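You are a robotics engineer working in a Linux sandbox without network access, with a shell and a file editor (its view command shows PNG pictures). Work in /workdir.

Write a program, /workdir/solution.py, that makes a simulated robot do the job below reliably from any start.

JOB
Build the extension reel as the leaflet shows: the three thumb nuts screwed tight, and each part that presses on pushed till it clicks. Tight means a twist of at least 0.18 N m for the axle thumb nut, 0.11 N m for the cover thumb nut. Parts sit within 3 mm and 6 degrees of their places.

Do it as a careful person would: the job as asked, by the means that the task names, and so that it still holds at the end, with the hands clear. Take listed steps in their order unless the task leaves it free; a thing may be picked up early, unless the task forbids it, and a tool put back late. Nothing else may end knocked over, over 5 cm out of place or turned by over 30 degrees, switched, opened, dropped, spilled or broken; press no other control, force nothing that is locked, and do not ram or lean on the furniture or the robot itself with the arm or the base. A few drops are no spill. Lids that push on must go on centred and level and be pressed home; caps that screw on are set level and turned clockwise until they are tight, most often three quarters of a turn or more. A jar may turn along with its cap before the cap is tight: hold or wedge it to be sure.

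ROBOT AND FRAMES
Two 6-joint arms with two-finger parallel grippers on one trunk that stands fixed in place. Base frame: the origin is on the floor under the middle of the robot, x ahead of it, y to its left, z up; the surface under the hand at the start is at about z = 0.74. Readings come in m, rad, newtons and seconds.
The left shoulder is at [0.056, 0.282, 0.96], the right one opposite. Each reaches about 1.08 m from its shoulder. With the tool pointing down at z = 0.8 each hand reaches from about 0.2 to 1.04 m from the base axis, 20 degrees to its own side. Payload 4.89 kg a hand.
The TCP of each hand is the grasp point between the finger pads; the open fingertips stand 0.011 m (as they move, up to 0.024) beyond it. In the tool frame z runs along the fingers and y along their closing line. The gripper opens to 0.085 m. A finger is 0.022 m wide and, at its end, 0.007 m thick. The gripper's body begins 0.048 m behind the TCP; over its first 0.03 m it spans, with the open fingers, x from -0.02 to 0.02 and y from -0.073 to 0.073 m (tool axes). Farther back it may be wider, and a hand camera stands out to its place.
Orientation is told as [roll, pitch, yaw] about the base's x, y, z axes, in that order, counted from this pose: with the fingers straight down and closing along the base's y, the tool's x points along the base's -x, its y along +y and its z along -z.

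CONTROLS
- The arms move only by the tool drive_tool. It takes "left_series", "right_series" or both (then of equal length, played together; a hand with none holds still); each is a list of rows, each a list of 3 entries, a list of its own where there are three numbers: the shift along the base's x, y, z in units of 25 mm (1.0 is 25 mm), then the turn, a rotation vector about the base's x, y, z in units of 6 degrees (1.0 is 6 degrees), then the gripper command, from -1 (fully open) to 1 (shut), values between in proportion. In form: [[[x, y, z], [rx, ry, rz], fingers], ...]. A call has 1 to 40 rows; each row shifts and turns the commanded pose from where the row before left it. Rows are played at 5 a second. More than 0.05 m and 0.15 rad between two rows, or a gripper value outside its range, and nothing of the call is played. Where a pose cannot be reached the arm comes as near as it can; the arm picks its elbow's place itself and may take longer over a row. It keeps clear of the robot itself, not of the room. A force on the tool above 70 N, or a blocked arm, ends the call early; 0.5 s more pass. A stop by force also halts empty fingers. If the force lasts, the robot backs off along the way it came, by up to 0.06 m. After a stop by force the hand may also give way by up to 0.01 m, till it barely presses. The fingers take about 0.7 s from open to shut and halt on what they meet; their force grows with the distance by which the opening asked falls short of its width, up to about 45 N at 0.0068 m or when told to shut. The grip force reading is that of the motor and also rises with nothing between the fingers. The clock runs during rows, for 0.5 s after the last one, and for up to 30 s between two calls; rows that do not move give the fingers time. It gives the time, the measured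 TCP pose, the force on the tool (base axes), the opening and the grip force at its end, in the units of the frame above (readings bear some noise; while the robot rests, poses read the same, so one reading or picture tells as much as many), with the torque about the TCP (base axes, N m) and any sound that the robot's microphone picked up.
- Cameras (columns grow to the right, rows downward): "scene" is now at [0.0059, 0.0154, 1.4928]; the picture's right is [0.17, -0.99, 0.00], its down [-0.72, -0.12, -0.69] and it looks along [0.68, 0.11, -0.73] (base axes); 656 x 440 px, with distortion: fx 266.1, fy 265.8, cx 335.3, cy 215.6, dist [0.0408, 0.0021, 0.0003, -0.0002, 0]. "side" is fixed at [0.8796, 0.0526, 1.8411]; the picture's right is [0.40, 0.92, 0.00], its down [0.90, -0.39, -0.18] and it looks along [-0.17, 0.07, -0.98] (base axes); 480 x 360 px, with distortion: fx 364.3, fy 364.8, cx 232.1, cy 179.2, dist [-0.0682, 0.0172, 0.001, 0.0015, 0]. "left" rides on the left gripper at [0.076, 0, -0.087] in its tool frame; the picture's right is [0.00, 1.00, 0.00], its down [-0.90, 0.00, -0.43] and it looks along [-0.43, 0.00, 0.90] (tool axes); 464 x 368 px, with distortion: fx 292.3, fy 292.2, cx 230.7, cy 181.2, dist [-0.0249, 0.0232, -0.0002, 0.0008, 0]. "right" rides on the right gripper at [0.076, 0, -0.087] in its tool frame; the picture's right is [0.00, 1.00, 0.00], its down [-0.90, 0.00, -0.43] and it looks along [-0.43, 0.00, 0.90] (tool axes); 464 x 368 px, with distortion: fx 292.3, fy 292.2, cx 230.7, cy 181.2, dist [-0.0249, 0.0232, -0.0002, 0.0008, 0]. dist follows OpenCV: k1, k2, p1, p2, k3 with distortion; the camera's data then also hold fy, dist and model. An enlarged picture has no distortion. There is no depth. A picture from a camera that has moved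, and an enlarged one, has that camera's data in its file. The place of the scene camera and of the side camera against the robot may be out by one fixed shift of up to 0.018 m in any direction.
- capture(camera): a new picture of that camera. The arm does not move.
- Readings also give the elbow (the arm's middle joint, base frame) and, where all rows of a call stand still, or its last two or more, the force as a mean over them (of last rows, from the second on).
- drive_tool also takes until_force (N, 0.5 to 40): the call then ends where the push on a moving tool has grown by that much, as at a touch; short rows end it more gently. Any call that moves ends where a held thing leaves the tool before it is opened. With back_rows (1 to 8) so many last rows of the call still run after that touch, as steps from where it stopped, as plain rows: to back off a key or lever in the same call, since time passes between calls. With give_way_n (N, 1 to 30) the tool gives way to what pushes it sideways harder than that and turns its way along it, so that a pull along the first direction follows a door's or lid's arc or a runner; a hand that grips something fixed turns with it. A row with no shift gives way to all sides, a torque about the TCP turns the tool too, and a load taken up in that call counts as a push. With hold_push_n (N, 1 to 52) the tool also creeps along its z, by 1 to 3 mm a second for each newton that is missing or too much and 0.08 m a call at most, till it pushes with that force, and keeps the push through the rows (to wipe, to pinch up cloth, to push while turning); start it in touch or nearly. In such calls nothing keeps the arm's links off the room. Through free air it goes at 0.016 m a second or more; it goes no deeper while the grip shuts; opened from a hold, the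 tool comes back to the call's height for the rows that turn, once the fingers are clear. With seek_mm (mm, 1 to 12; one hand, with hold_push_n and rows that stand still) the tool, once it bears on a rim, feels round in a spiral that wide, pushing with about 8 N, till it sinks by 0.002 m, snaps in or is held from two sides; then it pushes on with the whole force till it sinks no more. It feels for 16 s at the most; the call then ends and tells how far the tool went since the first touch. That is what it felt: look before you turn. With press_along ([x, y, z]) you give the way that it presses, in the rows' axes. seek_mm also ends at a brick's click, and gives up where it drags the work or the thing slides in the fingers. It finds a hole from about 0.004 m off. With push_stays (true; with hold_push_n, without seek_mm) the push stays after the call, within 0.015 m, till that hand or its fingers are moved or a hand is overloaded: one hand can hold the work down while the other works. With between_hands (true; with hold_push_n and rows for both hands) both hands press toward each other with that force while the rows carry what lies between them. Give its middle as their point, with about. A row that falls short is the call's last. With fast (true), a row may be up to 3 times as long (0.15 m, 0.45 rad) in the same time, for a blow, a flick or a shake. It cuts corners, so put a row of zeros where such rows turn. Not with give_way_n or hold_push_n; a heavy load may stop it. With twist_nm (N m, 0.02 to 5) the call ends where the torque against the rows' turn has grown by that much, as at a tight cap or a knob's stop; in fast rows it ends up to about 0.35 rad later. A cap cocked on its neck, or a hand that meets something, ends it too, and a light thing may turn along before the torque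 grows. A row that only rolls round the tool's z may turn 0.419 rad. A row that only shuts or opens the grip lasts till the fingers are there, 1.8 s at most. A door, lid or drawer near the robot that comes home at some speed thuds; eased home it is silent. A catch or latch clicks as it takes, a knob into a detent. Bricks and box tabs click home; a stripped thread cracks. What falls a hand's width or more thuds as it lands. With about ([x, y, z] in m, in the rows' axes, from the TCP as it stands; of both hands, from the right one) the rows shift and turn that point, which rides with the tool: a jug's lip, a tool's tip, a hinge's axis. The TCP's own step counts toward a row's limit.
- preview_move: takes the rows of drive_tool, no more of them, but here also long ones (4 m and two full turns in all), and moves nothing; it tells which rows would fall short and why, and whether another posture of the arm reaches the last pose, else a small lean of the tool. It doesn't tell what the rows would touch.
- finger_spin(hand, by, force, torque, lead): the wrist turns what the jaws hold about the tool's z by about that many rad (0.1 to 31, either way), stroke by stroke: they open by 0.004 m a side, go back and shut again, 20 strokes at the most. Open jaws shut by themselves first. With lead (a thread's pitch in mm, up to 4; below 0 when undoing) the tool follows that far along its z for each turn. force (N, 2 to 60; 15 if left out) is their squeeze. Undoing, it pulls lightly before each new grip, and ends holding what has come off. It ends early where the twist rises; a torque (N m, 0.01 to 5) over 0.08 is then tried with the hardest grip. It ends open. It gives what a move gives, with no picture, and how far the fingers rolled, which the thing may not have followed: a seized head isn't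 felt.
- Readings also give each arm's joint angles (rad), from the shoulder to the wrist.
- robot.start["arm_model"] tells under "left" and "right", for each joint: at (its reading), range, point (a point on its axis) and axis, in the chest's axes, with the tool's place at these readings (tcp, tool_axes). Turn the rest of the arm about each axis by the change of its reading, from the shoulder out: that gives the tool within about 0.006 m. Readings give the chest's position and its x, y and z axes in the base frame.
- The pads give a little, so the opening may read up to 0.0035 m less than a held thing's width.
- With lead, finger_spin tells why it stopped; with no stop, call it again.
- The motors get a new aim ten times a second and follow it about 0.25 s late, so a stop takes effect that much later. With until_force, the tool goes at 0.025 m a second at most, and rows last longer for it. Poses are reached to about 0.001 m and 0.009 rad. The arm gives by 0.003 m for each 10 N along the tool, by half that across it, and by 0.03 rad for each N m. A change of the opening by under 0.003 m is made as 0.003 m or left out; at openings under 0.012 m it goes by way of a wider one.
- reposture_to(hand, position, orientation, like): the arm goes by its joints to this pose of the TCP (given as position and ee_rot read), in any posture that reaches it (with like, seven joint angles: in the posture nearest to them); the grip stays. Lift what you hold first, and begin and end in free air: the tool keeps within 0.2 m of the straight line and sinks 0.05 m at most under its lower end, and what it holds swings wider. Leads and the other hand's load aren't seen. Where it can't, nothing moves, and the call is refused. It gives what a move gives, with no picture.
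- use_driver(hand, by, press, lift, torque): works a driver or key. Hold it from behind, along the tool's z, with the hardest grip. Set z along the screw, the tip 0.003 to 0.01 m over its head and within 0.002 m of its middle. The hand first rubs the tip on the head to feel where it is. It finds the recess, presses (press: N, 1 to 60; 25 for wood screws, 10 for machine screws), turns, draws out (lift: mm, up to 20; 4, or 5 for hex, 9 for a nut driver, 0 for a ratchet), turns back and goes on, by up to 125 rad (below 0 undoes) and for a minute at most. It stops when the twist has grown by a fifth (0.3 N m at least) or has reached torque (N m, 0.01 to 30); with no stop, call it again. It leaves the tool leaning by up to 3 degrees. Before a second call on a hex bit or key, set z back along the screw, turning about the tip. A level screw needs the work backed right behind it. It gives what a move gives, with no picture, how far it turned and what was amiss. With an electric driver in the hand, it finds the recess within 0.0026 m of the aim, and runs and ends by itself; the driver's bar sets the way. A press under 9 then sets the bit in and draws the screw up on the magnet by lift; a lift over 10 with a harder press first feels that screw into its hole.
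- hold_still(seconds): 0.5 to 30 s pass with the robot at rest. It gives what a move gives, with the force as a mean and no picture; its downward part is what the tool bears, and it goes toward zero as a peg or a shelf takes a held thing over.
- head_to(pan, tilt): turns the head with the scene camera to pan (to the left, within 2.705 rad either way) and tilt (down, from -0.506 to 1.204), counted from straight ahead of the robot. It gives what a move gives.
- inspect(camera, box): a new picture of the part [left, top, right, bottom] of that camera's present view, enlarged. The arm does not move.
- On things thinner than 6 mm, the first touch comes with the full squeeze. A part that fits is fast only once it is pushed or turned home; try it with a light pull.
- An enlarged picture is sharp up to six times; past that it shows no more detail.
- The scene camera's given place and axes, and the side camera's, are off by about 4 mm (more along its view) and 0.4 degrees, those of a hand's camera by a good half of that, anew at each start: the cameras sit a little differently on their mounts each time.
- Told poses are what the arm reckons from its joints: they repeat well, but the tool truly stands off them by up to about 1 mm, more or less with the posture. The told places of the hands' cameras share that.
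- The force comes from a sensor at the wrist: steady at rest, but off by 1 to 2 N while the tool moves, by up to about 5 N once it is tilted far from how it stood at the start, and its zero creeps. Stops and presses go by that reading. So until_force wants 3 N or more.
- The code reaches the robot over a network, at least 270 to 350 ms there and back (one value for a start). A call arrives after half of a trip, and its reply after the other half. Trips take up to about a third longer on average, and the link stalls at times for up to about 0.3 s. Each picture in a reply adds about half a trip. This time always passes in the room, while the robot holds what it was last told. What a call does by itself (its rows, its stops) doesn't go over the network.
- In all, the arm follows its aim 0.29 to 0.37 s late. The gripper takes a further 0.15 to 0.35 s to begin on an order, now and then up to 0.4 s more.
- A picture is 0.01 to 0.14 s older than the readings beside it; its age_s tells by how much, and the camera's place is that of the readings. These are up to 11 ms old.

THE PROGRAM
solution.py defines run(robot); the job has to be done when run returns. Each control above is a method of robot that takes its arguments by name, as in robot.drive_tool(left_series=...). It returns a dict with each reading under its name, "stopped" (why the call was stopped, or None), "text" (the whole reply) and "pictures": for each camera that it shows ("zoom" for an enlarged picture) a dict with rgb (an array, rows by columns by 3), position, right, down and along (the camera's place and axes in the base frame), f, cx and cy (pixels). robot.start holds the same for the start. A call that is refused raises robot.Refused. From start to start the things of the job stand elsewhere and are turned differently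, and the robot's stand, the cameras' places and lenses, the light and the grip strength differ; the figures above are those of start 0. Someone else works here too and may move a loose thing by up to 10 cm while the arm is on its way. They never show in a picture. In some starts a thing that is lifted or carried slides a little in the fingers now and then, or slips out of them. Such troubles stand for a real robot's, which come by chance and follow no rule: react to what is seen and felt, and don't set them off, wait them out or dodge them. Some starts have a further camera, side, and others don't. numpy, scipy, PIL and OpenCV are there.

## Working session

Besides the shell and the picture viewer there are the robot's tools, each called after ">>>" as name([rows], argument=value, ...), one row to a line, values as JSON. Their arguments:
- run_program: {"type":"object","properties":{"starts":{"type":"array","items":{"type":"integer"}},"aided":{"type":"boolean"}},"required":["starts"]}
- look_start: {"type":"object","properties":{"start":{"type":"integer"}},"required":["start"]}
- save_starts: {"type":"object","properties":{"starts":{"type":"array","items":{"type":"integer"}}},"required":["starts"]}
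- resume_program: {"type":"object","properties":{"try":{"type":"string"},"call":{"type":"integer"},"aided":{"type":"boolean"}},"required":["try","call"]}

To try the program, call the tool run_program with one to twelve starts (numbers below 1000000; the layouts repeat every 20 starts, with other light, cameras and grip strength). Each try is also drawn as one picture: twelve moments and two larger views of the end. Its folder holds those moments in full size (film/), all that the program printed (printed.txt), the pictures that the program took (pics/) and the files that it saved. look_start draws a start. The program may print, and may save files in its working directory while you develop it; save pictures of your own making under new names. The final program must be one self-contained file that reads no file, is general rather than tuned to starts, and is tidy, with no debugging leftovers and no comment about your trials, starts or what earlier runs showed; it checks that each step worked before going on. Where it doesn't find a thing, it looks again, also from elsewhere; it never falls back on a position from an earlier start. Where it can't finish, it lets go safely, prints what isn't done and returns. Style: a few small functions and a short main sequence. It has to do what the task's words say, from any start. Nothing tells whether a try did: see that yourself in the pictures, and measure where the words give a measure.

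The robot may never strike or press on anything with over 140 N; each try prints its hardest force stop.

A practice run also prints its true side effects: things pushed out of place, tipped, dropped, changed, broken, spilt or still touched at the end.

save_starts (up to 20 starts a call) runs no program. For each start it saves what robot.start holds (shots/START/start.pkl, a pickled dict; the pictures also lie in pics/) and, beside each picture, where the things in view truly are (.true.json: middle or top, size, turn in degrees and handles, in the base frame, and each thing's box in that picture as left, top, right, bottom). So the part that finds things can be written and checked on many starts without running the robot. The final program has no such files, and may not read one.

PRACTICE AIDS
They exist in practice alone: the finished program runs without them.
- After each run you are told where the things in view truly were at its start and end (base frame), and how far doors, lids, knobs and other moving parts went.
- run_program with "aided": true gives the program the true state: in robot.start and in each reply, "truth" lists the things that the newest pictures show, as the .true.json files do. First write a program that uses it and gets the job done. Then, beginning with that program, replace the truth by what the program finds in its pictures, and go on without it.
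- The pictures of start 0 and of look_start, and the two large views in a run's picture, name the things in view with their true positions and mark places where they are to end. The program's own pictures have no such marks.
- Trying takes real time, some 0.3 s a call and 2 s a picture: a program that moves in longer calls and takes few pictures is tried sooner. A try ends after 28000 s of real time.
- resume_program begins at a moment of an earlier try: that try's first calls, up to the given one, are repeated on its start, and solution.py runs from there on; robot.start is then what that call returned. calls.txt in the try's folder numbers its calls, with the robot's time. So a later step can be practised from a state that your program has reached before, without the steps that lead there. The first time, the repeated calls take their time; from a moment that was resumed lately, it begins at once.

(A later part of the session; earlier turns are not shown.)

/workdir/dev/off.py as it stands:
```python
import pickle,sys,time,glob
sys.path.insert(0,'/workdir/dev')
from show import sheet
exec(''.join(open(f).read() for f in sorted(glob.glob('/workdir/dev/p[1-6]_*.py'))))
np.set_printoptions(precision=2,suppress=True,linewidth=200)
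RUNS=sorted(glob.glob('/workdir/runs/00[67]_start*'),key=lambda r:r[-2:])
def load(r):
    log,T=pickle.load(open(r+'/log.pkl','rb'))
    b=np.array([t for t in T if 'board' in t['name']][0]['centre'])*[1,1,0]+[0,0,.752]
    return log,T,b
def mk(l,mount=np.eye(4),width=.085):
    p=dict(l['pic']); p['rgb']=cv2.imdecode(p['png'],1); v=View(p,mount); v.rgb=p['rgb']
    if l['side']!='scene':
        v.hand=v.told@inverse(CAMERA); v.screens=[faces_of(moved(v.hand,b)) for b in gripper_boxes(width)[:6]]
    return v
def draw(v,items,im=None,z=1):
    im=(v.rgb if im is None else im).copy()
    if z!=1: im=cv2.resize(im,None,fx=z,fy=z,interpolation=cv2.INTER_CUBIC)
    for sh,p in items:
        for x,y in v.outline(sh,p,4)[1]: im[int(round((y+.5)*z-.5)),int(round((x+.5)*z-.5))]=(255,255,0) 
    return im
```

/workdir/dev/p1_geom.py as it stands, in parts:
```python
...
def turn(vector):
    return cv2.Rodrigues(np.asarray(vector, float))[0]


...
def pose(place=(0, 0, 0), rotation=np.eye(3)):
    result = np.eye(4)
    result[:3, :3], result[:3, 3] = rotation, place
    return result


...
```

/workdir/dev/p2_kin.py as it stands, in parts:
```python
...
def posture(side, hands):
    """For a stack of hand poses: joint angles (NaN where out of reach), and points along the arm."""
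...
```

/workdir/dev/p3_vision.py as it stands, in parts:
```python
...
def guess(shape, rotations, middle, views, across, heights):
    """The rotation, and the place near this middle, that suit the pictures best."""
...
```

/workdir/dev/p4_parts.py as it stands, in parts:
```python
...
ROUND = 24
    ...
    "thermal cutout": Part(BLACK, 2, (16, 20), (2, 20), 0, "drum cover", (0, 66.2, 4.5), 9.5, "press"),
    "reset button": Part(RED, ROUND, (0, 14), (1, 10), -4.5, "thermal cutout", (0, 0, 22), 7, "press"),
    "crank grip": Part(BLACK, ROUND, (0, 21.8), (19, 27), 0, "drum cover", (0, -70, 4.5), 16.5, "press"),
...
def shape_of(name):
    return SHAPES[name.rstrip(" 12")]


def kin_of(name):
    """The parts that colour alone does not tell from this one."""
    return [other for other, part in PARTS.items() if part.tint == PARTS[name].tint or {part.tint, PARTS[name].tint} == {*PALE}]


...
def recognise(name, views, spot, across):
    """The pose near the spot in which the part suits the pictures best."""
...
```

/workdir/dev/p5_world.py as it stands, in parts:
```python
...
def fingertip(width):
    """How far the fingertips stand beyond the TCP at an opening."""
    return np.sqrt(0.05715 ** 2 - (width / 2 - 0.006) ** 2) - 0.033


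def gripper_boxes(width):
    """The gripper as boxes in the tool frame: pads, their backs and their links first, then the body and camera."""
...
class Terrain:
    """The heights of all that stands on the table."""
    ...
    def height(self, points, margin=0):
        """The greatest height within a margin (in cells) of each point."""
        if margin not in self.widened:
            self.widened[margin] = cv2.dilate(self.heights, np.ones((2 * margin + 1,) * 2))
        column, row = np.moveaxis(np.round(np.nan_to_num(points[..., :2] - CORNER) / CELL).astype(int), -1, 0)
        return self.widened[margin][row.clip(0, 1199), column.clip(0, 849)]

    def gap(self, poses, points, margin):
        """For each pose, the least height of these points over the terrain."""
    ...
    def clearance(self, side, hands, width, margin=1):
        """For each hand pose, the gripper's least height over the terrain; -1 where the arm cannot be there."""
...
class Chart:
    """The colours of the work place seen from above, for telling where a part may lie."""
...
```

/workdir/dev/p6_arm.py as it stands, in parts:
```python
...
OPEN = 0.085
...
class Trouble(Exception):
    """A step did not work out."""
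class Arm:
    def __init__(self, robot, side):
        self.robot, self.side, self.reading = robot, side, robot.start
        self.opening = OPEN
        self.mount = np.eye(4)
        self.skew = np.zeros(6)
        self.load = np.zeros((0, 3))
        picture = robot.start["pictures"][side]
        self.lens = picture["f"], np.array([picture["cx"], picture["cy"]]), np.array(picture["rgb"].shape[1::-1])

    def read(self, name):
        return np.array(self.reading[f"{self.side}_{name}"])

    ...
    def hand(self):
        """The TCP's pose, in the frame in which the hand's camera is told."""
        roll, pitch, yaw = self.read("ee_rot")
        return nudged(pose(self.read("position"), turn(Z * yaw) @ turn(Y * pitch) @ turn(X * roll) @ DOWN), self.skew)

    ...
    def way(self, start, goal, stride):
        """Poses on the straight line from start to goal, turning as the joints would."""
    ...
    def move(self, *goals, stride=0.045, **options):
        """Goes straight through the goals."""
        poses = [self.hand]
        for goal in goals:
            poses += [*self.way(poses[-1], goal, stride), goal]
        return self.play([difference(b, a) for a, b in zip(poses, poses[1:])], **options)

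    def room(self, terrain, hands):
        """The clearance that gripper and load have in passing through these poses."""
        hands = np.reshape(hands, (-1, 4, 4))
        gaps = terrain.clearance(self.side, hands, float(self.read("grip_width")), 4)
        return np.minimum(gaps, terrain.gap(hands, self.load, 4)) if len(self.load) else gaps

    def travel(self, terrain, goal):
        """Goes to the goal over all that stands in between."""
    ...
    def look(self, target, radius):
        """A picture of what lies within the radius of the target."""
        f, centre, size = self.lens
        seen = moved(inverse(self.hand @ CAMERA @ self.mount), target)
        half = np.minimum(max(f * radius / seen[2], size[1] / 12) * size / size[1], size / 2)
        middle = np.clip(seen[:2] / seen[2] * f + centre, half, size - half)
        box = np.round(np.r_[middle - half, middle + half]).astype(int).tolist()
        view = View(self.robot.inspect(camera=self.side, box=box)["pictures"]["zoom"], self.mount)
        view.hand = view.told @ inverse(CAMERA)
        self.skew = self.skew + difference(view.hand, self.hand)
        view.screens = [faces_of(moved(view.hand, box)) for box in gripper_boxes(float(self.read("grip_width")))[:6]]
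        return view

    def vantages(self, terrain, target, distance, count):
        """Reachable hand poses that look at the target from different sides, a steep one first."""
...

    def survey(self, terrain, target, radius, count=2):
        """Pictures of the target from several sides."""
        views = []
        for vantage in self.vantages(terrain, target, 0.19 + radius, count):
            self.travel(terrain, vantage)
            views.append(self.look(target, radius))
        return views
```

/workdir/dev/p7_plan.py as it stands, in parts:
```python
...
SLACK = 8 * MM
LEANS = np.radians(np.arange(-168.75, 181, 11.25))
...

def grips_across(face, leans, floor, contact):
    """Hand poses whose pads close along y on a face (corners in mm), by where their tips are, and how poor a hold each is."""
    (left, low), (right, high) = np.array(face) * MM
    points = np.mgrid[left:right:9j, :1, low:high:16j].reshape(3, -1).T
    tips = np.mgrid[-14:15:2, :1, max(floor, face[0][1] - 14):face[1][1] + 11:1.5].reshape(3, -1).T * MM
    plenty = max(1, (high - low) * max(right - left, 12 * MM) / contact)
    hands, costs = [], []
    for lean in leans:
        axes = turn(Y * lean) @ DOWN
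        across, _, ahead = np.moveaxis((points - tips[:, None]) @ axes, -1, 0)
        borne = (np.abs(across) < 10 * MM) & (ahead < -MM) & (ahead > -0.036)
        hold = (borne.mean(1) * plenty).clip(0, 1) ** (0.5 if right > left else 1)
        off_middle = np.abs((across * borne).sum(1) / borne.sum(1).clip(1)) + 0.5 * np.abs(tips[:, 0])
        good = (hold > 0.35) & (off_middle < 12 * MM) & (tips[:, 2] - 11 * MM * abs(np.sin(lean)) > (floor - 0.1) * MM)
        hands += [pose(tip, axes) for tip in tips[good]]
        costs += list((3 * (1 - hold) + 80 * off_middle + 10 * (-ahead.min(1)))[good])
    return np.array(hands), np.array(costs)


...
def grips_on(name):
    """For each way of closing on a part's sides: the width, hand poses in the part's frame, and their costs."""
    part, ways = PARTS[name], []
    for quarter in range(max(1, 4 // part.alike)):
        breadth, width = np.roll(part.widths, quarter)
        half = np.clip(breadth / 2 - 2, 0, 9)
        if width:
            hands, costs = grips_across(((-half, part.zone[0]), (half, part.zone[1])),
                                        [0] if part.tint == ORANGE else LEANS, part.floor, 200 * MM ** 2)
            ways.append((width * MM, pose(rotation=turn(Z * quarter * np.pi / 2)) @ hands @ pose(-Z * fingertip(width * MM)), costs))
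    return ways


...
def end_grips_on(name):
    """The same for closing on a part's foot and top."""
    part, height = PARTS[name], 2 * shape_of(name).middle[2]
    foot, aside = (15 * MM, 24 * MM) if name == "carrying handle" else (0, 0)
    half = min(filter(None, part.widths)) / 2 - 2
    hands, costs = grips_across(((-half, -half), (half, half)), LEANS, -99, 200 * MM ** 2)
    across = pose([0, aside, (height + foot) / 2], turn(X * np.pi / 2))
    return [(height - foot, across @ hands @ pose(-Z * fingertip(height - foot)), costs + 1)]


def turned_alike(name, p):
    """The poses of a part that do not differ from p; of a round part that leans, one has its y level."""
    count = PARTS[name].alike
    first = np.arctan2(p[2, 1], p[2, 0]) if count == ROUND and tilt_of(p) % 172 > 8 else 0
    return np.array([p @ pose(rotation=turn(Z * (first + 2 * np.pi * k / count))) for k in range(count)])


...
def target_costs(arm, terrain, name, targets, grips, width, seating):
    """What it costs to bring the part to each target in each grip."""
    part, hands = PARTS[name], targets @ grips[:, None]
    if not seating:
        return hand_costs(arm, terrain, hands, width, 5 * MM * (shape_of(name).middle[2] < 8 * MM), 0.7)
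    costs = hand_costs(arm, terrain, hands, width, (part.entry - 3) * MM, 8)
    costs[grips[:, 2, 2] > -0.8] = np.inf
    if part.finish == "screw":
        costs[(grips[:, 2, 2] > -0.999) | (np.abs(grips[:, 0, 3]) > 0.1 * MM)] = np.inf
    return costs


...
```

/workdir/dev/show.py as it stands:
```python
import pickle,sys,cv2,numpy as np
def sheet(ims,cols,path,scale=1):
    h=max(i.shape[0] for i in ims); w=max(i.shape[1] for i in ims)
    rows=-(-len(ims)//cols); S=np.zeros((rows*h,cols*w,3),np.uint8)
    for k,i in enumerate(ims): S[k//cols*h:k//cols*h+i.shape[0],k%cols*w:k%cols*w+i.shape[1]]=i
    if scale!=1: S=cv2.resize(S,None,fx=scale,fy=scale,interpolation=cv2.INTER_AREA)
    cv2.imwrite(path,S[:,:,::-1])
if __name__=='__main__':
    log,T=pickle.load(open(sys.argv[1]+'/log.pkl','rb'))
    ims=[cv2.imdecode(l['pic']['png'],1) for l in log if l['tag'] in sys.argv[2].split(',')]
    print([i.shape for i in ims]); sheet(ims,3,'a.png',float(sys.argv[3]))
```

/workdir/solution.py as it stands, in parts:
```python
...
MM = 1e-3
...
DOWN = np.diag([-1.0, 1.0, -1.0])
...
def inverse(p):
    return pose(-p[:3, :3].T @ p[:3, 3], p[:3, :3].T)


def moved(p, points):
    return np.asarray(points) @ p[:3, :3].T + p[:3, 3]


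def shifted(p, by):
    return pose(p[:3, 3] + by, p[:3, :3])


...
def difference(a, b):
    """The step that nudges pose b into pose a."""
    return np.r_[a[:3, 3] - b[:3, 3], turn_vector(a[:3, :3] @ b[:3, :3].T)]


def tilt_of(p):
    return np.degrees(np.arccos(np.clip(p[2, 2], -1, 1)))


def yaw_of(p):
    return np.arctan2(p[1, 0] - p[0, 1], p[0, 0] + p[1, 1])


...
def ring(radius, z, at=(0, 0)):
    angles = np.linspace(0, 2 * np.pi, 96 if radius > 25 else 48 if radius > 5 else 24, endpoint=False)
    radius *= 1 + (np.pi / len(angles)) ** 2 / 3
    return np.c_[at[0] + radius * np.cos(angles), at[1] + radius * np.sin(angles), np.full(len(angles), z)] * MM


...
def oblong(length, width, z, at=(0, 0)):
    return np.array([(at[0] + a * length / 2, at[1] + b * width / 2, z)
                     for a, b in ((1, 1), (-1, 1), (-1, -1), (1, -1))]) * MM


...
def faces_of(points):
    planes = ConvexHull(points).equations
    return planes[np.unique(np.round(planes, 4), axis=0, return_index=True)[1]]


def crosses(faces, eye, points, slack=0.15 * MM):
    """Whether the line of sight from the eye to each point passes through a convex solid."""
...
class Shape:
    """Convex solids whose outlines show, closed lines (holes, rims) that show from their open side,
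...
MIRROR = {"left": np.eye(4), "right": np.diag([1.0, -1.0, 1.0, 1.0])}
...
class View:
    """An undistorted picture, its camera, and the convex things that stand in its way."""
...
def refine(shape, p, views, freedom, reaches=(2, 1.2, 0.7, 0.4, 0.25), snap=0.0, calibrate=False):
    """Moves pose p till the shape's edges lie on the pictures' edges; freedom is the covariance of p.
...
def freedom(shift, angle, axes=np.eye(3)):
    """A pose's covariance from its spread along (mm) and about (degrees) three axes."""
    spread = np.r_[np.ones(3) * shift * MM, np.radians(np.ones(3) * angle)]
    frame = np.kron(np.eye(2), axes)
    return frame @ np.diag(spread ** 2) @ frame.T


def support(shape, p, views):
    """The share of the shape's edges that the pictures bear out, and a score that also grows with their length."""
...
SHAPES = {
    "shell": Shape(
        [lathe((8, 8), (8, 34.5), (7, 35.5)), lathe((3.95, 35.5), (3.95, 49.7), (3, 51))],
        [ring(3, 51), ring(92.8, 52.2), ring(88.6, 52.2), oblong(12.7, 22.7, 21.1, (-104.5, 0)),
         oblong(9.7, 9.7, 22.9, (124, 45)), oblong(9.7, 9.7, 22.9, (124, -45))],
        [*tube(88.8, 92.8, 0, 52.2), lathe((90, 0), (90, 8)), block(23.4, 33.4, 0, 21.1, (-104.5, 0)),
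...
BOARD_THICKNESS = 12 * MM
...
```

```bash
cd /workdir; cat > dev/t.py <<'E'
exec(open('/workdir/dev/off.py').read()); exec(open('/workdir/dev/p7_plan.py').read())
W=pickle.load(open('dev/places.pkl','rb')); R={**pickle.load(open('dev/fits0.pkl','rb')),**pickle.load(open('dev/fits1.pkl','rb'))}
r=[r for r in RUNS if r.endswith('35')][0]; pl=dict(W[r]); ter=Terrain(pl,.7394); n='crank grip'
p=[p for (rr,t),p in R.items() if rr==r and t[0]==n][0]; print(p, pl['leaflet'])
w,G,c=grips_on(n)[0]
H=(turned_alike(n,p)@G[:,None]).reshape(-1,4,4); ok=(H[:,2,2]<-.32)&(abs(H[:,2,1])<.6); H=H[ok]; g=ter.gap(H,np.vstack(gripper_boxes(w)[:2]+gripper_boxes(w+SLACK)[:2]),1); H=H[g>.0015]
ang,bones=posture('right',H); cl=ter.clearance('right',H,w+SLACK)
seen=set()
for h,a,b,x in zip(H,ang,bones,cl):
    k=(tuple(h[:3,2].round(1)),round(h[0,0]))
    if k not in seen and abs(h[2,1])<.1: seen.add(k); print(h[:3,2],h[:3,0],a,round(x,4),(b[:,2]-.065>ter.height(b,42)))
E
python3 dev/t.py
```

```text
[[-0.97  0.23  0.07  0.97]
 [-0.08 -0.05 -1.   -0.36]
 [-0.23 -0.97  0.07  0.75]
 [ 0.    0.    0.    1.  ]] [[ 1.   -0.06  0.    0.98]
 [ 0.06  1.    0.   -0.02]
 [-0.   -0.    1.    0.74]
 [ 0.    0.    0.    1.  ]]
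[ 0.06 -0.87 -0.49] [-0.03  0.49 -0.87] [nan nan nan nan nan nan] -1.0 [False False  True  True False False]
[ 0.05 -0.75 -0.65] [-0.04  0.65 -0.76] [nan nan nan nan nan nan] -1.0 [False False  True  True False False]
[ 0.04 -0.61 -0.79] [-0.05  0.79 -0.61] [nan nan nan nan nan nan] -1.0 [ True  True  True  True  True False]
[ 0.03 -0.45 -0.89] [-0.06  0.89 -0.45] [nan nan nan nan nan nan] -1.0 [ True  True  True  True  True False]
[ 0.02 -0.26 -0.96] [-0.06  0.96 -0.26] [nan nan nan nan nan nan] -1.0 [ True  True  True  True  True  True]
[ 0.   -0.07 -1.  ] [-0.07  1.   -0.07] [nan nan nan nan nan nan] -1.0 [ True  True  True  True  True  True]
[-0.01  0.12 -0.99] [-0.07  0.99  0.12] [nan nan nan nan nan nan] -1.0 [ True  True  True  True  True  True]
[-0.02  0.31 -0.95] [-0.06  0.95  0.32] [nan nan nan nan nan nan] -1.0 [ True  True  True  True  True  True]
[-0.03  0.49 -0.87] [-0.06  0.87  0.49] [nan nan nan nan nan nan] -1.0 [False False  True  True  True  True]
[-0.04  0.65 -0.76] [-0.05  0.75  0.65] [nan nan nan nan nan nan] -1.0 [False False False  True  True  True]
[-0.05  0.79 -0.61] [-0.04  0.61  0.79] [nan nan nan nan nan nan] -1.0 [False False False  True  True False]
[-0.06  0.89 -0.45] [-0.03  0.45  0.89] [nan nan nan nan nan nan] -1.0 [False False False  True False False]
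```

```bash
cd /workdir; python3 - <<'E'
s=open('dev/p7_plan.py').read()
s=s.replace("np.mgrid[-14:15:2, :1,","np.mgrid[-13.5:14:1.5, :1,")
s=s.replace('''(half, half)), LEANS, -99, 200 * MM ** 2)
    across = pose([0, aside, (height + foot) / 2], turn(X * np.pi / 2))
    return [(height - foot, across @ hands @ pose(-Z * fingertip(height - foot)), costs + 1)]''','''(half, half)), [0] if part.alike == ROUND else LEANS, -99)
    hands = pose([0, aside, (height + foot) / 2], turn(X * np.pi / 2)) @ hands
    return [(height - foot, hands @ pose(-Z * fingertip(height - foot), turn(Z * roll)), costs + 1) for roll in (0, np.pi)]''')
s=s.replace("part.floor, 200 * MM ** 2)","part.floor)").replace("def grips_across(face, leans, floor, contact):","def grips_across(face, leans, floor):").replace("12 * MM) / contact)","12 * MM) / (200 * MM ** 2))")
s=s.replace("5 * MM * (shape_of(name).middle[2] < 8 * MM), 0.7)","max(0, 1.5 - part.floor) * MM, 0.7)")
open('dev/p7_plan.py','w').write(s)
s=open('dev/p4_parts.py').read()
s=s.replace("(1, 10), -4.5,","(1, 10), -7.5,")
open('dev/p4_parts.py','w').write(s)
E
export OMP_NUM_THREADS=1 OPENBLAS_NUM_THREADS=1; (python3 dev/t8.py 0 > o0.txt & python3 dev/t8.py 1 > o1.txt; wait); cat o0.txt o1.txt | sed -E 's/[a-z0-9]+:[lr]seat c[01]\.[0-9] lean[0-9]+ pick[0-9]+ v[0-9] u-?[0-9]+ \|?//g' | grep '^[23]'
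```

```text
20    nut:lup c1.2 lean11 pick30 v0 u5 | NONE carrying handle | guid:lup c4.2 lean68 pick43 v2 u18 |    cuto:rLIE(3.6) c1.0 lean90 pick1 v3 u12 |  grip:rup c3.5 lean68 pick23 v0 u17 | 5s
23     NONE carrying handle | guid:lup c2.9 lean68 pick22 v2 u32 |    cuto:rup c3.5 lean56 pick34 v2 u13 |  grip:rup c1.9 lean56 pick29 v2 u19 | 6s
26     hand:lseat c4.3 lean22 pick23 v3 u22 | guid:lup c3.1 lean68 pick14 v3 u27 |  1:rup c0.1 lean0 pick0 v0 u12 | 2:rup c0.6 lean22 pick23 v1 u12 | cuto:rLIE(3.8) c1.0 lean90 pick1 v3 u12 | butt:rseat c2.3 lean0 pick1 v0 u2 | grip:rup c2.0 lean56 pick30 v0 u17 | 6s
30    nut:lup c1.8 lean45 pick6 v8 u11 | NONE carrying handle | guid:lLIE(3.5) c0.9 lean90 pick0 v2 u28 |   2:rLIE(2.4) c0.4 lean90 pick0 v2 u18 | cuto:rLIE(3.8) c1.7 lean101 pick10 v2 u12 |  grip:rLIE(2.3) c0.3 lean90 pick4 v2 u23 | 4s
37     NONE carrying handle | guid:lLIE(3.4) c0.9 lean90 pick0 v2 u28 |   NONE cover thumb nut 2 | cuto:rup c3.9 lean56 pick34 v2 u13 |  grip:rup c2.0 lean45 pick40 v0 u17 | 3s
22      guid:lup c4.6 lean68 pick22 v2 u32 |    cuto:rup c4.3 lean68 pick23 v2 u15 |  grip:rup c2.1 lean56 pick29 v0 u17 | 5s
24     hand:rLIE(None) c2.2 lean90 pick0 v28 u25 | guid:lLIE(3.4) c2.4 lean90 pick12 v3 u20 |   2:rup c0.3 lean11 pick11 v2 u11 | cuto:rLIE(3.7) c1.2 lean90 pick0 v3 u12 |  grip:rup c2.0 lean56 pick29 v0 u17 | 4s
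28    nut:lup c1.7 lean11 pick41 v0 u5 | NONE carrying handle | guid:lup c4.6 lean56 pick33 v3 u12 |   2:rLIE(2.2) c0.4 lean90 pick0 v2 u18 | cuto:rup c3.4 lean56 pick34 v0 u13 |  grip:rup c2.0 lean68 pick17 v3 u22 | 5s
35     NONE carrying handle | guid:lup c4.5 lean68 pick49 v2 u16 |    cuto:rLIE(3.7) c1.0 lean90 pick1 v3 u12 | butt:rup c7.9 lean34 pick56 v5 u2 | NONE crank grip | 3s
39     NONE carrying handle | guid:lLIE(3.4) c0.9 lean90 pick0 v2 u28 |    cuto:rLIE(3.6) c1.7 lean90 pick0 v0 u14 |  grip:rup c4.7 lean68 pick23 v2 u17 | 6s
```

```bash
cd /workdir; python3 - <<'E'
s=open('dev/p6_arm.py').read()
s=s.replace('''        self.load = np.zeros((0, 3))
''','''        self.load = np.zeros((0, 3))
        self.home = pose([0.45, 0.5, 1.05] if side == "left" else [0.42, -0.33, 1.05], DOWN)
''')
s=s.replace('''    def room(self, terrain, hands):''','''    def settle(self, goal):
        """Takes out what is left of the way to the goal."""
        for _ in range(3):
            error = difference(goal, self.hand)
            note('settle', error[:3] * 1e3, np.degrees(error[3:])) # DEV
            if np.linalg.norm(error[:3]) < 0.2 * MM and np.linalg.norm(error[3:]) < 0.005:
                return
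            self.move(goal)

    def feel(self, goal, force, stride=2 * MM):
        """Goes slowly toward the goal; tells whether the hand met something on the way."""
        return bool(self.move(goal, stride=stride, until_force=force))

    def room(self, terrain, hands):''')
s=s.replace('''        view.screens = [faces_of(moved(view.hand, box)) for box in gripper_boxes(float(self.read("grip_width")))[:6]]
        return view
''','''        view.screens = view.fingers = self.screens()
        return view

    def screens(self):
        return [faces_of(moved(self.hand, box)) for box in gripper_boxes(float(self.read("grip_width")))[:6]]
''')
s=s.replace('''    def survey(self, terrain, target, radius, count=2):
        """Pictures of the target from several sides."""
        views = []
        for vantage in self.vantages(terrain, target, 0.19 + radius, count):
            self.travel(terrain, vantage)
            views.append(self.look(target, radius))
        return views''','''    def survey(self, terrain, sights, count=2):
        """Pictures of each sight (a point and a radius) from several sides."""
        middle = np.mean([point for point, _ in sights], axis=0)
        spread = max(np.linalg.norm(point - middle) + radius for point, radius in sights)
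        views = []
        for vantage in self.vantages(terrain, middle, 0.19 + min(spread, 0.1), count):
            self.travel(terrain, vantage)
            views += [self.look(point, radius) for point, radius in sights]
        return views''')
s=s.replace('''        gaps = terrain.clearance(self.side, hands, float(self.read("grip_width")), 4)''','''        gaps = terrain.clearance(self.side, hands, float(self.read("grip_width")), 4)''')
open('dev/p6_arm.py','w').write(s)
E
cat > dev/p8_bench.py <<'E'


# ---------------------------------------------------------------- finding things

class Bench:
    """The two arms, and where things were last seen."""

    def __init__(self, robot):
        self.robot = robot
        self.arms = [Arm(robot, "left"), Arm(robot, "right")]
        self.places = {}
        self.active = None

    def terrain(self, without=None):
        places = {name: p for name, p in self.places.items() if name != without}
        return Terrain(places, self.places["board"][2, 3] - BOARD_THICKNESS)

    def use(self, arm):
        """Gives the work place to this arm (or to none), the other one going home."""
        if self.active not in (None, arm):
            self.active.opening = OPEN
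            self.active.travel(self.terrain(), self.active.home)
        self.active = arm

    def arm_for(self, point):
        return self.arms[int(point[1] < self.places["board"][1, 3])]

    def screen(self, views, name, p):
        """Tells the views what stands between them and a part at pose p."""
        probes = moved(p, shape_of(name).points[::3])
        solids = [faces @ inverse(other) for key, other in self.places.items()
                  if key not in (name, "board", "leaflet") for faces in shape_of(key).faces]
        for view in views:
            view.screens = view.fingers + [faces for faces in solids if crosses(faces, view.camera[:3, 3], probes).any()]

    def find_shell(self):
        """Finds the shell and its board roughly, from the head."""
        station = Shape([], [oblong(300, 800, 0, (5, 0)), ring(92.8, 52.8), ring(88.6, 52.8)])
        height, width = self.robot.start["pictures"]["scene"]["rgb"].shape[:2]
        for pan in (0.0, 0.3, -0.3):
            self.robot.head_to(pan=pan, tilt=0.8)
            box = [width // 5, height // 7, width * 4 // 5, height * 3 // 4]
            views = [View(self.robot.inspect(camera="scene", box=box)["pictures"]["zoom"])]
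            tries = [guess(SHAPES["shell"], [np.eye(3)], np.array([x, y, 0.78]), views, 0.04, 0)
                     for x, y in itertools.product(np.arange(0.5, 1, 0.08), np.arange(-0.4, 0.41, 0.08))]
            fits = [refine(station, p, views, freedom((10, 10, 0.1), (0.1, 0.1, 2)), (15, 8)) for p in tries]
            shell = max(fits, key=lambda p: support(station, p, views)[1])
            note('scene', shell[:3, 3], support(station, shell, views)) # DEV
            if support(station, shell, views)[0] > 0.5:
                self.places = {"shell": shell, "board": shell, "leaflet": shell @ pose([0.17, 0.03, -BOARD_THICKNESS])}
                return
        raise Trouble("the reel's shell is not to be seen")

    def calibrate(self, arm):
        """Finds how the hand's camera sits, from looks at the shell and a touch on its axle."""
        self.use(arm)
        shape, shell, terrain = SHAPES["shell"], self.places["shell"], self.terrain()
        axle = moved(shell, 0.7 * AXLE_TOP)
        views = arm.survey(terrain, [(axle, 0.03), (axle, 0.15)], 5)
        for snap in (25 * MM, 3 * MM):
            shell = refine(shape, shell, views[::2], freedom((20, 20, 1), 0.02), (2, 1.2, 0.7), snap, calibrate=True)
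        if support(shape, shell, views[::2])[0] < 0.5:
            raise Trouble("the axle is not to be seen")
        arm.opening = 0.0
        stances = [pose(moved(shell, AXLE_TOP) + fingertip(0) * Z, turn(Z * yaw) @ DOWN) @ pose(3.5 * MM * Y) for yaw in (-0.6, 0, 0.6)]
        stance = next((p for p in stances if np.isfinite(posture(arm.side, p)[0]).all()), None)
        if stance is not None:
            arm.travel(terrain, shifted(stance, 0.03 * Z))
            arm.move(shifted(stance, 0.008 * Z))
            if arm.feel(shifted(stance, -0.008 * Z), 3, 1 * MM):
                note('touch', (arm.hand[2, 3] - stance[2, 3]) * 1e3, arm.read('contact_force'), arm.read('grip_width')) # DEV
                shell = shifted(shell, (arm.hand[2, 3] - stance[2, 3]) * Z)
            arm.move(shifted(stance, 0.04 * Z))
        arm.opening = OPEN
        for view in views[1::2]:
            view.camera = view.told @ inverse(views[0].told) @ views[0].camera
        shell = refine(shape, shell, views, freedom((5, 5, 0.02), (0.02, 0.02, 2)), (2, 1.4, 1, 0.7, 0.5, 0.3, 0.3), calibrate=True)
        arm.mount = inverse(views[0].told) @ views[0].camera
        note('calibrated', arm.side, shell[:3, 3] * 1e3, np.degrees(yaw_of(shell)), support(shape, shell, views), difference(arm.mount, np.eye(4)) * 1e3) # DEV
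        self.places["shell"] = self.places["board"] = shell

    def overview(self, arm, offset=0.0):
        """Wide pictures of the arm's half of the table."""
        self.use(arm)
        terrain, views = self.terrain(), []
        for x, y in ((-0.1, 0.16), (0.1, 0.16), (0.1, 0.44), (-0.1, 0.44)):
            target = moved(self.places["board"], [x + offset, (y - offset) * MIRROR[arm.side][1, 1], 0])
            arm.travel(terrain, arm.vantages(terrain, target, 0.38, 1)[0])
            views.append(arm.look(target, 1.0))
        return views

    def find_room(self, views):
        """Finds the edges of the board, and the leaflet."""
        level, reaches = freedom((10, 10, 0.02), (0.02, 0.02, 2)), (10, 5, 3, 2)
        self.places["board"] = refine(SHAPES["board"], self.places["board"], views, level, reaches)
        shape, leaflet = SHAPES["leaflet"], self.places["leaflet"]
        for across in (0.08, 0.015):
            yaws = [turn(Z * yaw) for yaw in np.radians(np.arange(-6, 7, 1.5))]
            leaflet = guess(shape, yaws, moved(leaflet, shape.middle), views, across, 0)
        leaflet = refine(shape, leaflet, views, level, reaches)
        if support(shape, leaflet, views)[0] > 0.5:
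            self.places["leaflet"] = leaflet

    def identify(self, spot, names):
        """Looks closely at a spot and notes which of these parts lies there, if any."""
        arm, radius = self.arm_for(spot), shape_of(names[0]).radius
        self.use(arm)
        spot, across = spot + min(radius / 2, 0.02) * Z, 0.01 + 0.4 * radius
        views = arm.survey(self.terrain(), [(spot, max(radius + across, 0.04))])
        for name in names:
            self.screen(views, name, pose(spot - shape_of(name).middle))
            p = recognise(name, views, spot, across)
            note('identify', name, spot, 'tilt', tilt_of(p), support(shape_of(name), p, views)) # DEV
            if support(shape_of(name), p, views)[0] > 0.56:
                self.places[name] = p
                return

    def find_parts(self, views):
        """Looks for the parts whose places are not known, the big and clear ones first."""
        chart = Chart(self.places, self.terrain(), views)
        for name in sorted(PARTS, key=lambda name: (PARTS[name].tint == GREY, -shape_of(name).radius)):
            spots = itertools.islice(chart.spots(name, self.places), 5)
            while name not in self.places and (spot := next(spots, None)) is not None:
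                self.identify(spot, [name, *[other for other in kin_of(name) if other != name and other not in self.places]])

    def search(self, name):
        """Looks for a part all over, and again from elsewhere."""
        for offset in (0.0, 0.05, -0.05):
            for arm in sorted(self.arms, key=lambda arm: arm is not self.active):
                if name not in self.places:
                    self.find_parts(self.overview(arm, offset))
        if name not in self.places:
            raise Trouble(f"the {name} is not to be found")

    def measure(self, arm, name):
        """Takes a close look at a part where it was last seen; tells whether it is still there."""
        self.use(arm)
        shape, p = shape_of(name), self.places[name]
        middle = moved(p, shape.middle)
        views = arm.survey(self.terrain(), [(middle, shape.radius + 0.012)])
        self.screen(views, name, p)
        p = refine(shape, refine(shape, p, views, freedom(3, 3), (1.5,), 4 * MM), views, freedom(2, 5))
        if support(shape, p, views)[0] < 0.6:
            p = max(p, recognise(name, views, middle, 0.012 + 0.2 * shape.radius), key=lambda p: support(shape, p, views)[1])
        note('measure', name, arm.side, difference(p, self.places[name])[:3] * 1e3, 'tilt', tilt_of(p), support(shape, p, views)) # DEV
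        self.places[name] = p
        if support(shape, p, views)[0] < 0.45:
            del self.places[name]
        return name in self.places
E
cat > dev/devlib.py <<'E'


import pickle, time, re
np.set_printoptions(precision=2, suppress=True, linewidth=250)
LOG = open('notes.txt', 'w')
class Rec:
    """dev: counts calls, keeps truth and zoom pictures"""
    def __init__(s, robot): s._r = robot; s.start = robot.start; s.n = 0; s.t = 0; s.log = []; s.truth = robot.start.get('truth'); Rec.me = s
    def __getattr__(s, n):
        f = getattr(s._r, n)
        if not callable(f) or n == 'Refused': return f
        def g(**k):
            s.n += 1
            r = f(**k); s.t = r.get('time_s', s.t); s.last = r
            if n == 'inspect': s.truth = r.get('truth')
            elif r.get('stopped') or n not in ('drive_tool',) or 'hold_push_n' in k or re.search('sound|heard|click|thud|crack', r['text']):
                LOG.write('   [%d %s] %s\n' % (s.n, n, ' | '.join(l for l in r['text'].split('\n') if not re.match(r'(left|right)_|chest|head|time_s', l)))); LOG.flush()
            return r
        return g
def note(*a):
    def f(x):
        if isinstance(x, tuple): return '(' + ' '.join(map(f, x)) + ')'
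        if isinstance(x, (float, np.floating)): return '%.2f' % x
        return str(x)
    LOG.write('%d %.0fs ' % (Rec.me.n, Rec.me.t) + ' '.join(map(f, a)) + '\n'); LOG.flush()
def keep(bench, tag):
    pickle.dump((bench.places, [(a.mount, a.skew, a.opening) for a in bench.arms], bench.active and bench.active.side), open('state_%d.pkl' % Rec.me.n, 'wb')); note('KEPT', tag)
def restore(bench, blob):
    import base64
    bench.places, arms, side = pickle.loads(base64.b64decode(blob))
    for a, (a.mount, a.skew, a.opening) in zip(bench.arms, arms):
        if a.side == side: bench.active = a
E
cat > dev/exp1.py <<'E'


def run(robot):
    robot = Rec(robot); bench = Bench(robot); t0=time.time()
    for arm in bench.arms: arm.move(arm.home)
    bench.find_shell(); views = []
    for arm in bench.arms:
        bench.calibrate(arm); views += bench.overview(arm)
    bench.find_room(views); bench.find_parts(views)
    bench.use(None); keep(bench, 'found')
    print([n for n in PARTS if n not in bench.places], time.time()-t0)
E
cat > dev/build.py <<'E'
import sys,glob,re,base64
# build.py final | build.py MAIN [state.pkl]
src=''.join(open(f).read() for f in sorted(glob.glob('/workdir/dev/p[1-9]_*.py')))
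if sys.argv[1]=='final': src=''.join(l for l in src.splitlines(True) if '# DEV' not in l)
else:
    src+=open('/workdir/dev/devlib.py').read()
    src+='\nSTATE=%r\n'%(base64.b64encode(open(sys.argv[2],'rb').read()) if len(sys.argv)>2 else None)
    if sys.argv[1]!='dev': src+=open('/workdir/dev/'+sys.argv[1]+'.py').read()
open('/workdir/solution.py','w').write(src); compile(src,'solution.py','exec'); print(len(src.splitlines()),'lines')
E
python3 dev/build.py exp1
```

```text
1058 lines
```

>>> run_program(starts=[22])

```text
start 22: the program ran to its end; ended at 229 s after 119 calls; force stops 0; side effects: none; picture: runs/008_start22/film.png
truly, at the start (base frame, m): bearing bush middle [0.707, 0.353, 0.753], turned 19.0 degrees; reel drum middle [0.762, 0.135, 0.781], turned -169.0 degrees; axle washer middle [0.733, 0.287, 0.761], turned -90.0 degrees; drum cover middle [0.738, -0.295, 0.763], turned -90.0 degrees; axle thumb nut middle [0.62, 0.056, 0.759], turned -109.0 degrees; lead guide middle [0.876, 0.292, 0.746], turned 163.0 degrees; cover thumb nut middle [0.632, -0.429, 0.764], turned -118.0 degrees; cover thumb nut middle [0.809, -0.441, 0.764], turned 36.0 degrees; thermal cutout middle [0.69, -0.486, 0.748], turned 5.0 degrees; reset button middle [0.676, -0.413, 0.758], turned 112.0 degrees; socket module middle [0.802, 0.28, 0.766], turned 4.0 degrees; crank grip middle [0.632, -0.499, 0.75], turned -174.0 degrees; carrying handle middle [0.588, -0.39, 0.772], turned -90.0 degrees; reel shell middle [0.703, -0.07, 0.778], turned -90.0 degrees; reel parts board middle [0.698, -0.07, 0.755], turned -90.0 degrees
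truly, at the end (base frame, m): bearing bush middle [0.707, 0.353, 0.753], turned 19.0 degrees; reel drum middle [0.762, 0.135, 0.781], turned -169.0 degrees; axle washer middle [0.733, 0.287, 0.761], turned -90.0 degrees; drum cover middle [0.738, -0.295, 0.763], turned -90.0 degrees; axle thumb nut middle [0.62, 0.056, 0.759], turned -109.0 degrees; lead guide middle [0.876, 0.292, 0.746], turned 163.0 degrees; cover thumb nut middle [0.632, -0.429, 0.764], turned -118.0 degrees; cover thumb nut middle [0.809, -0.441, 0.764], turned 36.0 degrees; thermal cutout middle [0.69, -0.486, 0.748], turned 5.0 degrees; reset button middle [0.676, -0.413, 0.758], turned 112.0 degrees; socket module middle [0.802, 0.28, 0.766], turned 4.0 degrees; crank grip middle [0.632, -0.499, 0.75], turned -174.0 degrees; carrying handle middle [0.588, -0.39, 0.772], turned -90.0 degrees
[] 186.36750483512878
```

```bash
cd /workdir && ls && ls dev && wc -l dev/p*.py dev/devlib.py dev/exp1.py dev/build.py && cat runs/008_start22/notes.txt | head -80
```

```text
a.png
b.png
c.png
dev
m.png
m2.png
o0.txt
o1.txt
pics
runs
shots
solution.py
start0
tab.py
tab.txt
tab2.py
arm0.py
base0.py
build.py
cal.pkl
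collect.py
core.py
devlib.py
exp1.py
fits0.pkl
fits1.pkl
kin_test.py
m1.py
m2.py
m3.pkl
m3.py
m4.pkl
m4.py
m5.pkl
m5.py
m6.pkl
m6.py
m7.py
m8.py
m9.py
measure.py
mont.py
off.py
ortho.py
p1_geom.py
p2_kin.py
p3_vision.py
p4_parts.py
p5_world.py
p6_arm.py
p7_plan.py
p8_bench.py
places.pkl
rec.py
show.py
t.py
t1.py
t2.py
t3.py
t4.py
t5.py
t6.py
t7.py
t8.py
  178 dev/p1_geom.py
   41 dev/p2_kin.py
  147 dev/p3_vision.py
  124 dev/p4_parts.py
  113 dev/p5_world.py
  146 dev/p6_arm.py
  115 dev/p7_plan.py
  149 dev/p8_bench.py
   32 dev/devlib.py
   11 dev/exp1.py
    9 dev/build.py
 1065 total
   [3 head_to] 
4 6s scene [ 0.68 -0.07  0.75] (0.64 248.72)
   [22 drive_tool] left joints allow a turn about the tool's z of: [2.793, -3.142] | stopped in row 9 (left hand): the force on the tool changed by as much as was asked; the commanded pose now lies on the row's line, as far along as the tool got
22 40s touch 2.78 [0.5 0.3 1.6] 0.0
23 41s calibrated left [694.28 -70.27 752.  ] -0.12 (0.70 2210.03) [-2.07  1.89 -1.6   5.74  0.05  2.89]
   [50 drive_tool] right joints allow a turn about the tool's z of: [2.094, -3.84] | stopped in row 13 (right hand): the force on the tool changed by as much as was asked; the commanded pose now lies on the row's line, as far along as the tool got
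50 93s touch 0.22 [ 0.  -0.3  0.3] 0.0
51 94s calibrated right [692.6  -69.27 752.09] 0.18 (0.73 2411.08) [-0.89  2.47  2.66  7.59 -2.6  -0.85]
63 113s identify drum cover [ 0.72 -0.29  0.77] tilt 0.29 (0.78 579.90)
68 125s identify reel drum [0.75 0.14 0.77] tilt 0.15 (0.77 705.42)
73 135s identify carrying handle [ 0.6  -0.41  0.79] tilt 0.90 (0.83 227.01)
78 146s identify socket module [0.81 0.28 0.77] tilt 0.44 (0.86 370.88)
82 152s identify bearing bush [0.73 0.29 0.77] tilt 38.60 (0.39 112.08)
82 152s identify axle washer [0.73 0.29 0.77] tilt 0.99 (0.91 236.48)
86 159s identify bearing bush [0.71 0.36 0.75] tilt 0.21 (0.84 501.64)
91 169s identify thermal cutout [ 0.69 -0.49  0.75] tilt 86.42 (0.67 169.23)
95 175s identify crank grip [ 0.63 -0.5   0.75] tilt 86.34 (0.71 217.50)
100 187s identify axle thumb nut [0.62 0.06 0.76] tilt 0.91 (0.78 221.78)
105 198s identify cover thumb nut 1 [ 0.63 -0.43  0.76] tilt 0.78 (0.86 351.09)
109 204s identify cover thumb nut 2 [ 0.81 -0.45  0.76] tilt 0.99 (0.86 353.05)
113 211s identify reset button [ 0.68 -0.41  0.76] tilt 3.71 (0.92 144.30)
118 223s identify lead guide [0.88 0.29 0.75] tilt 89.40 (0.70 227.44)
119 229s KEPT found
```

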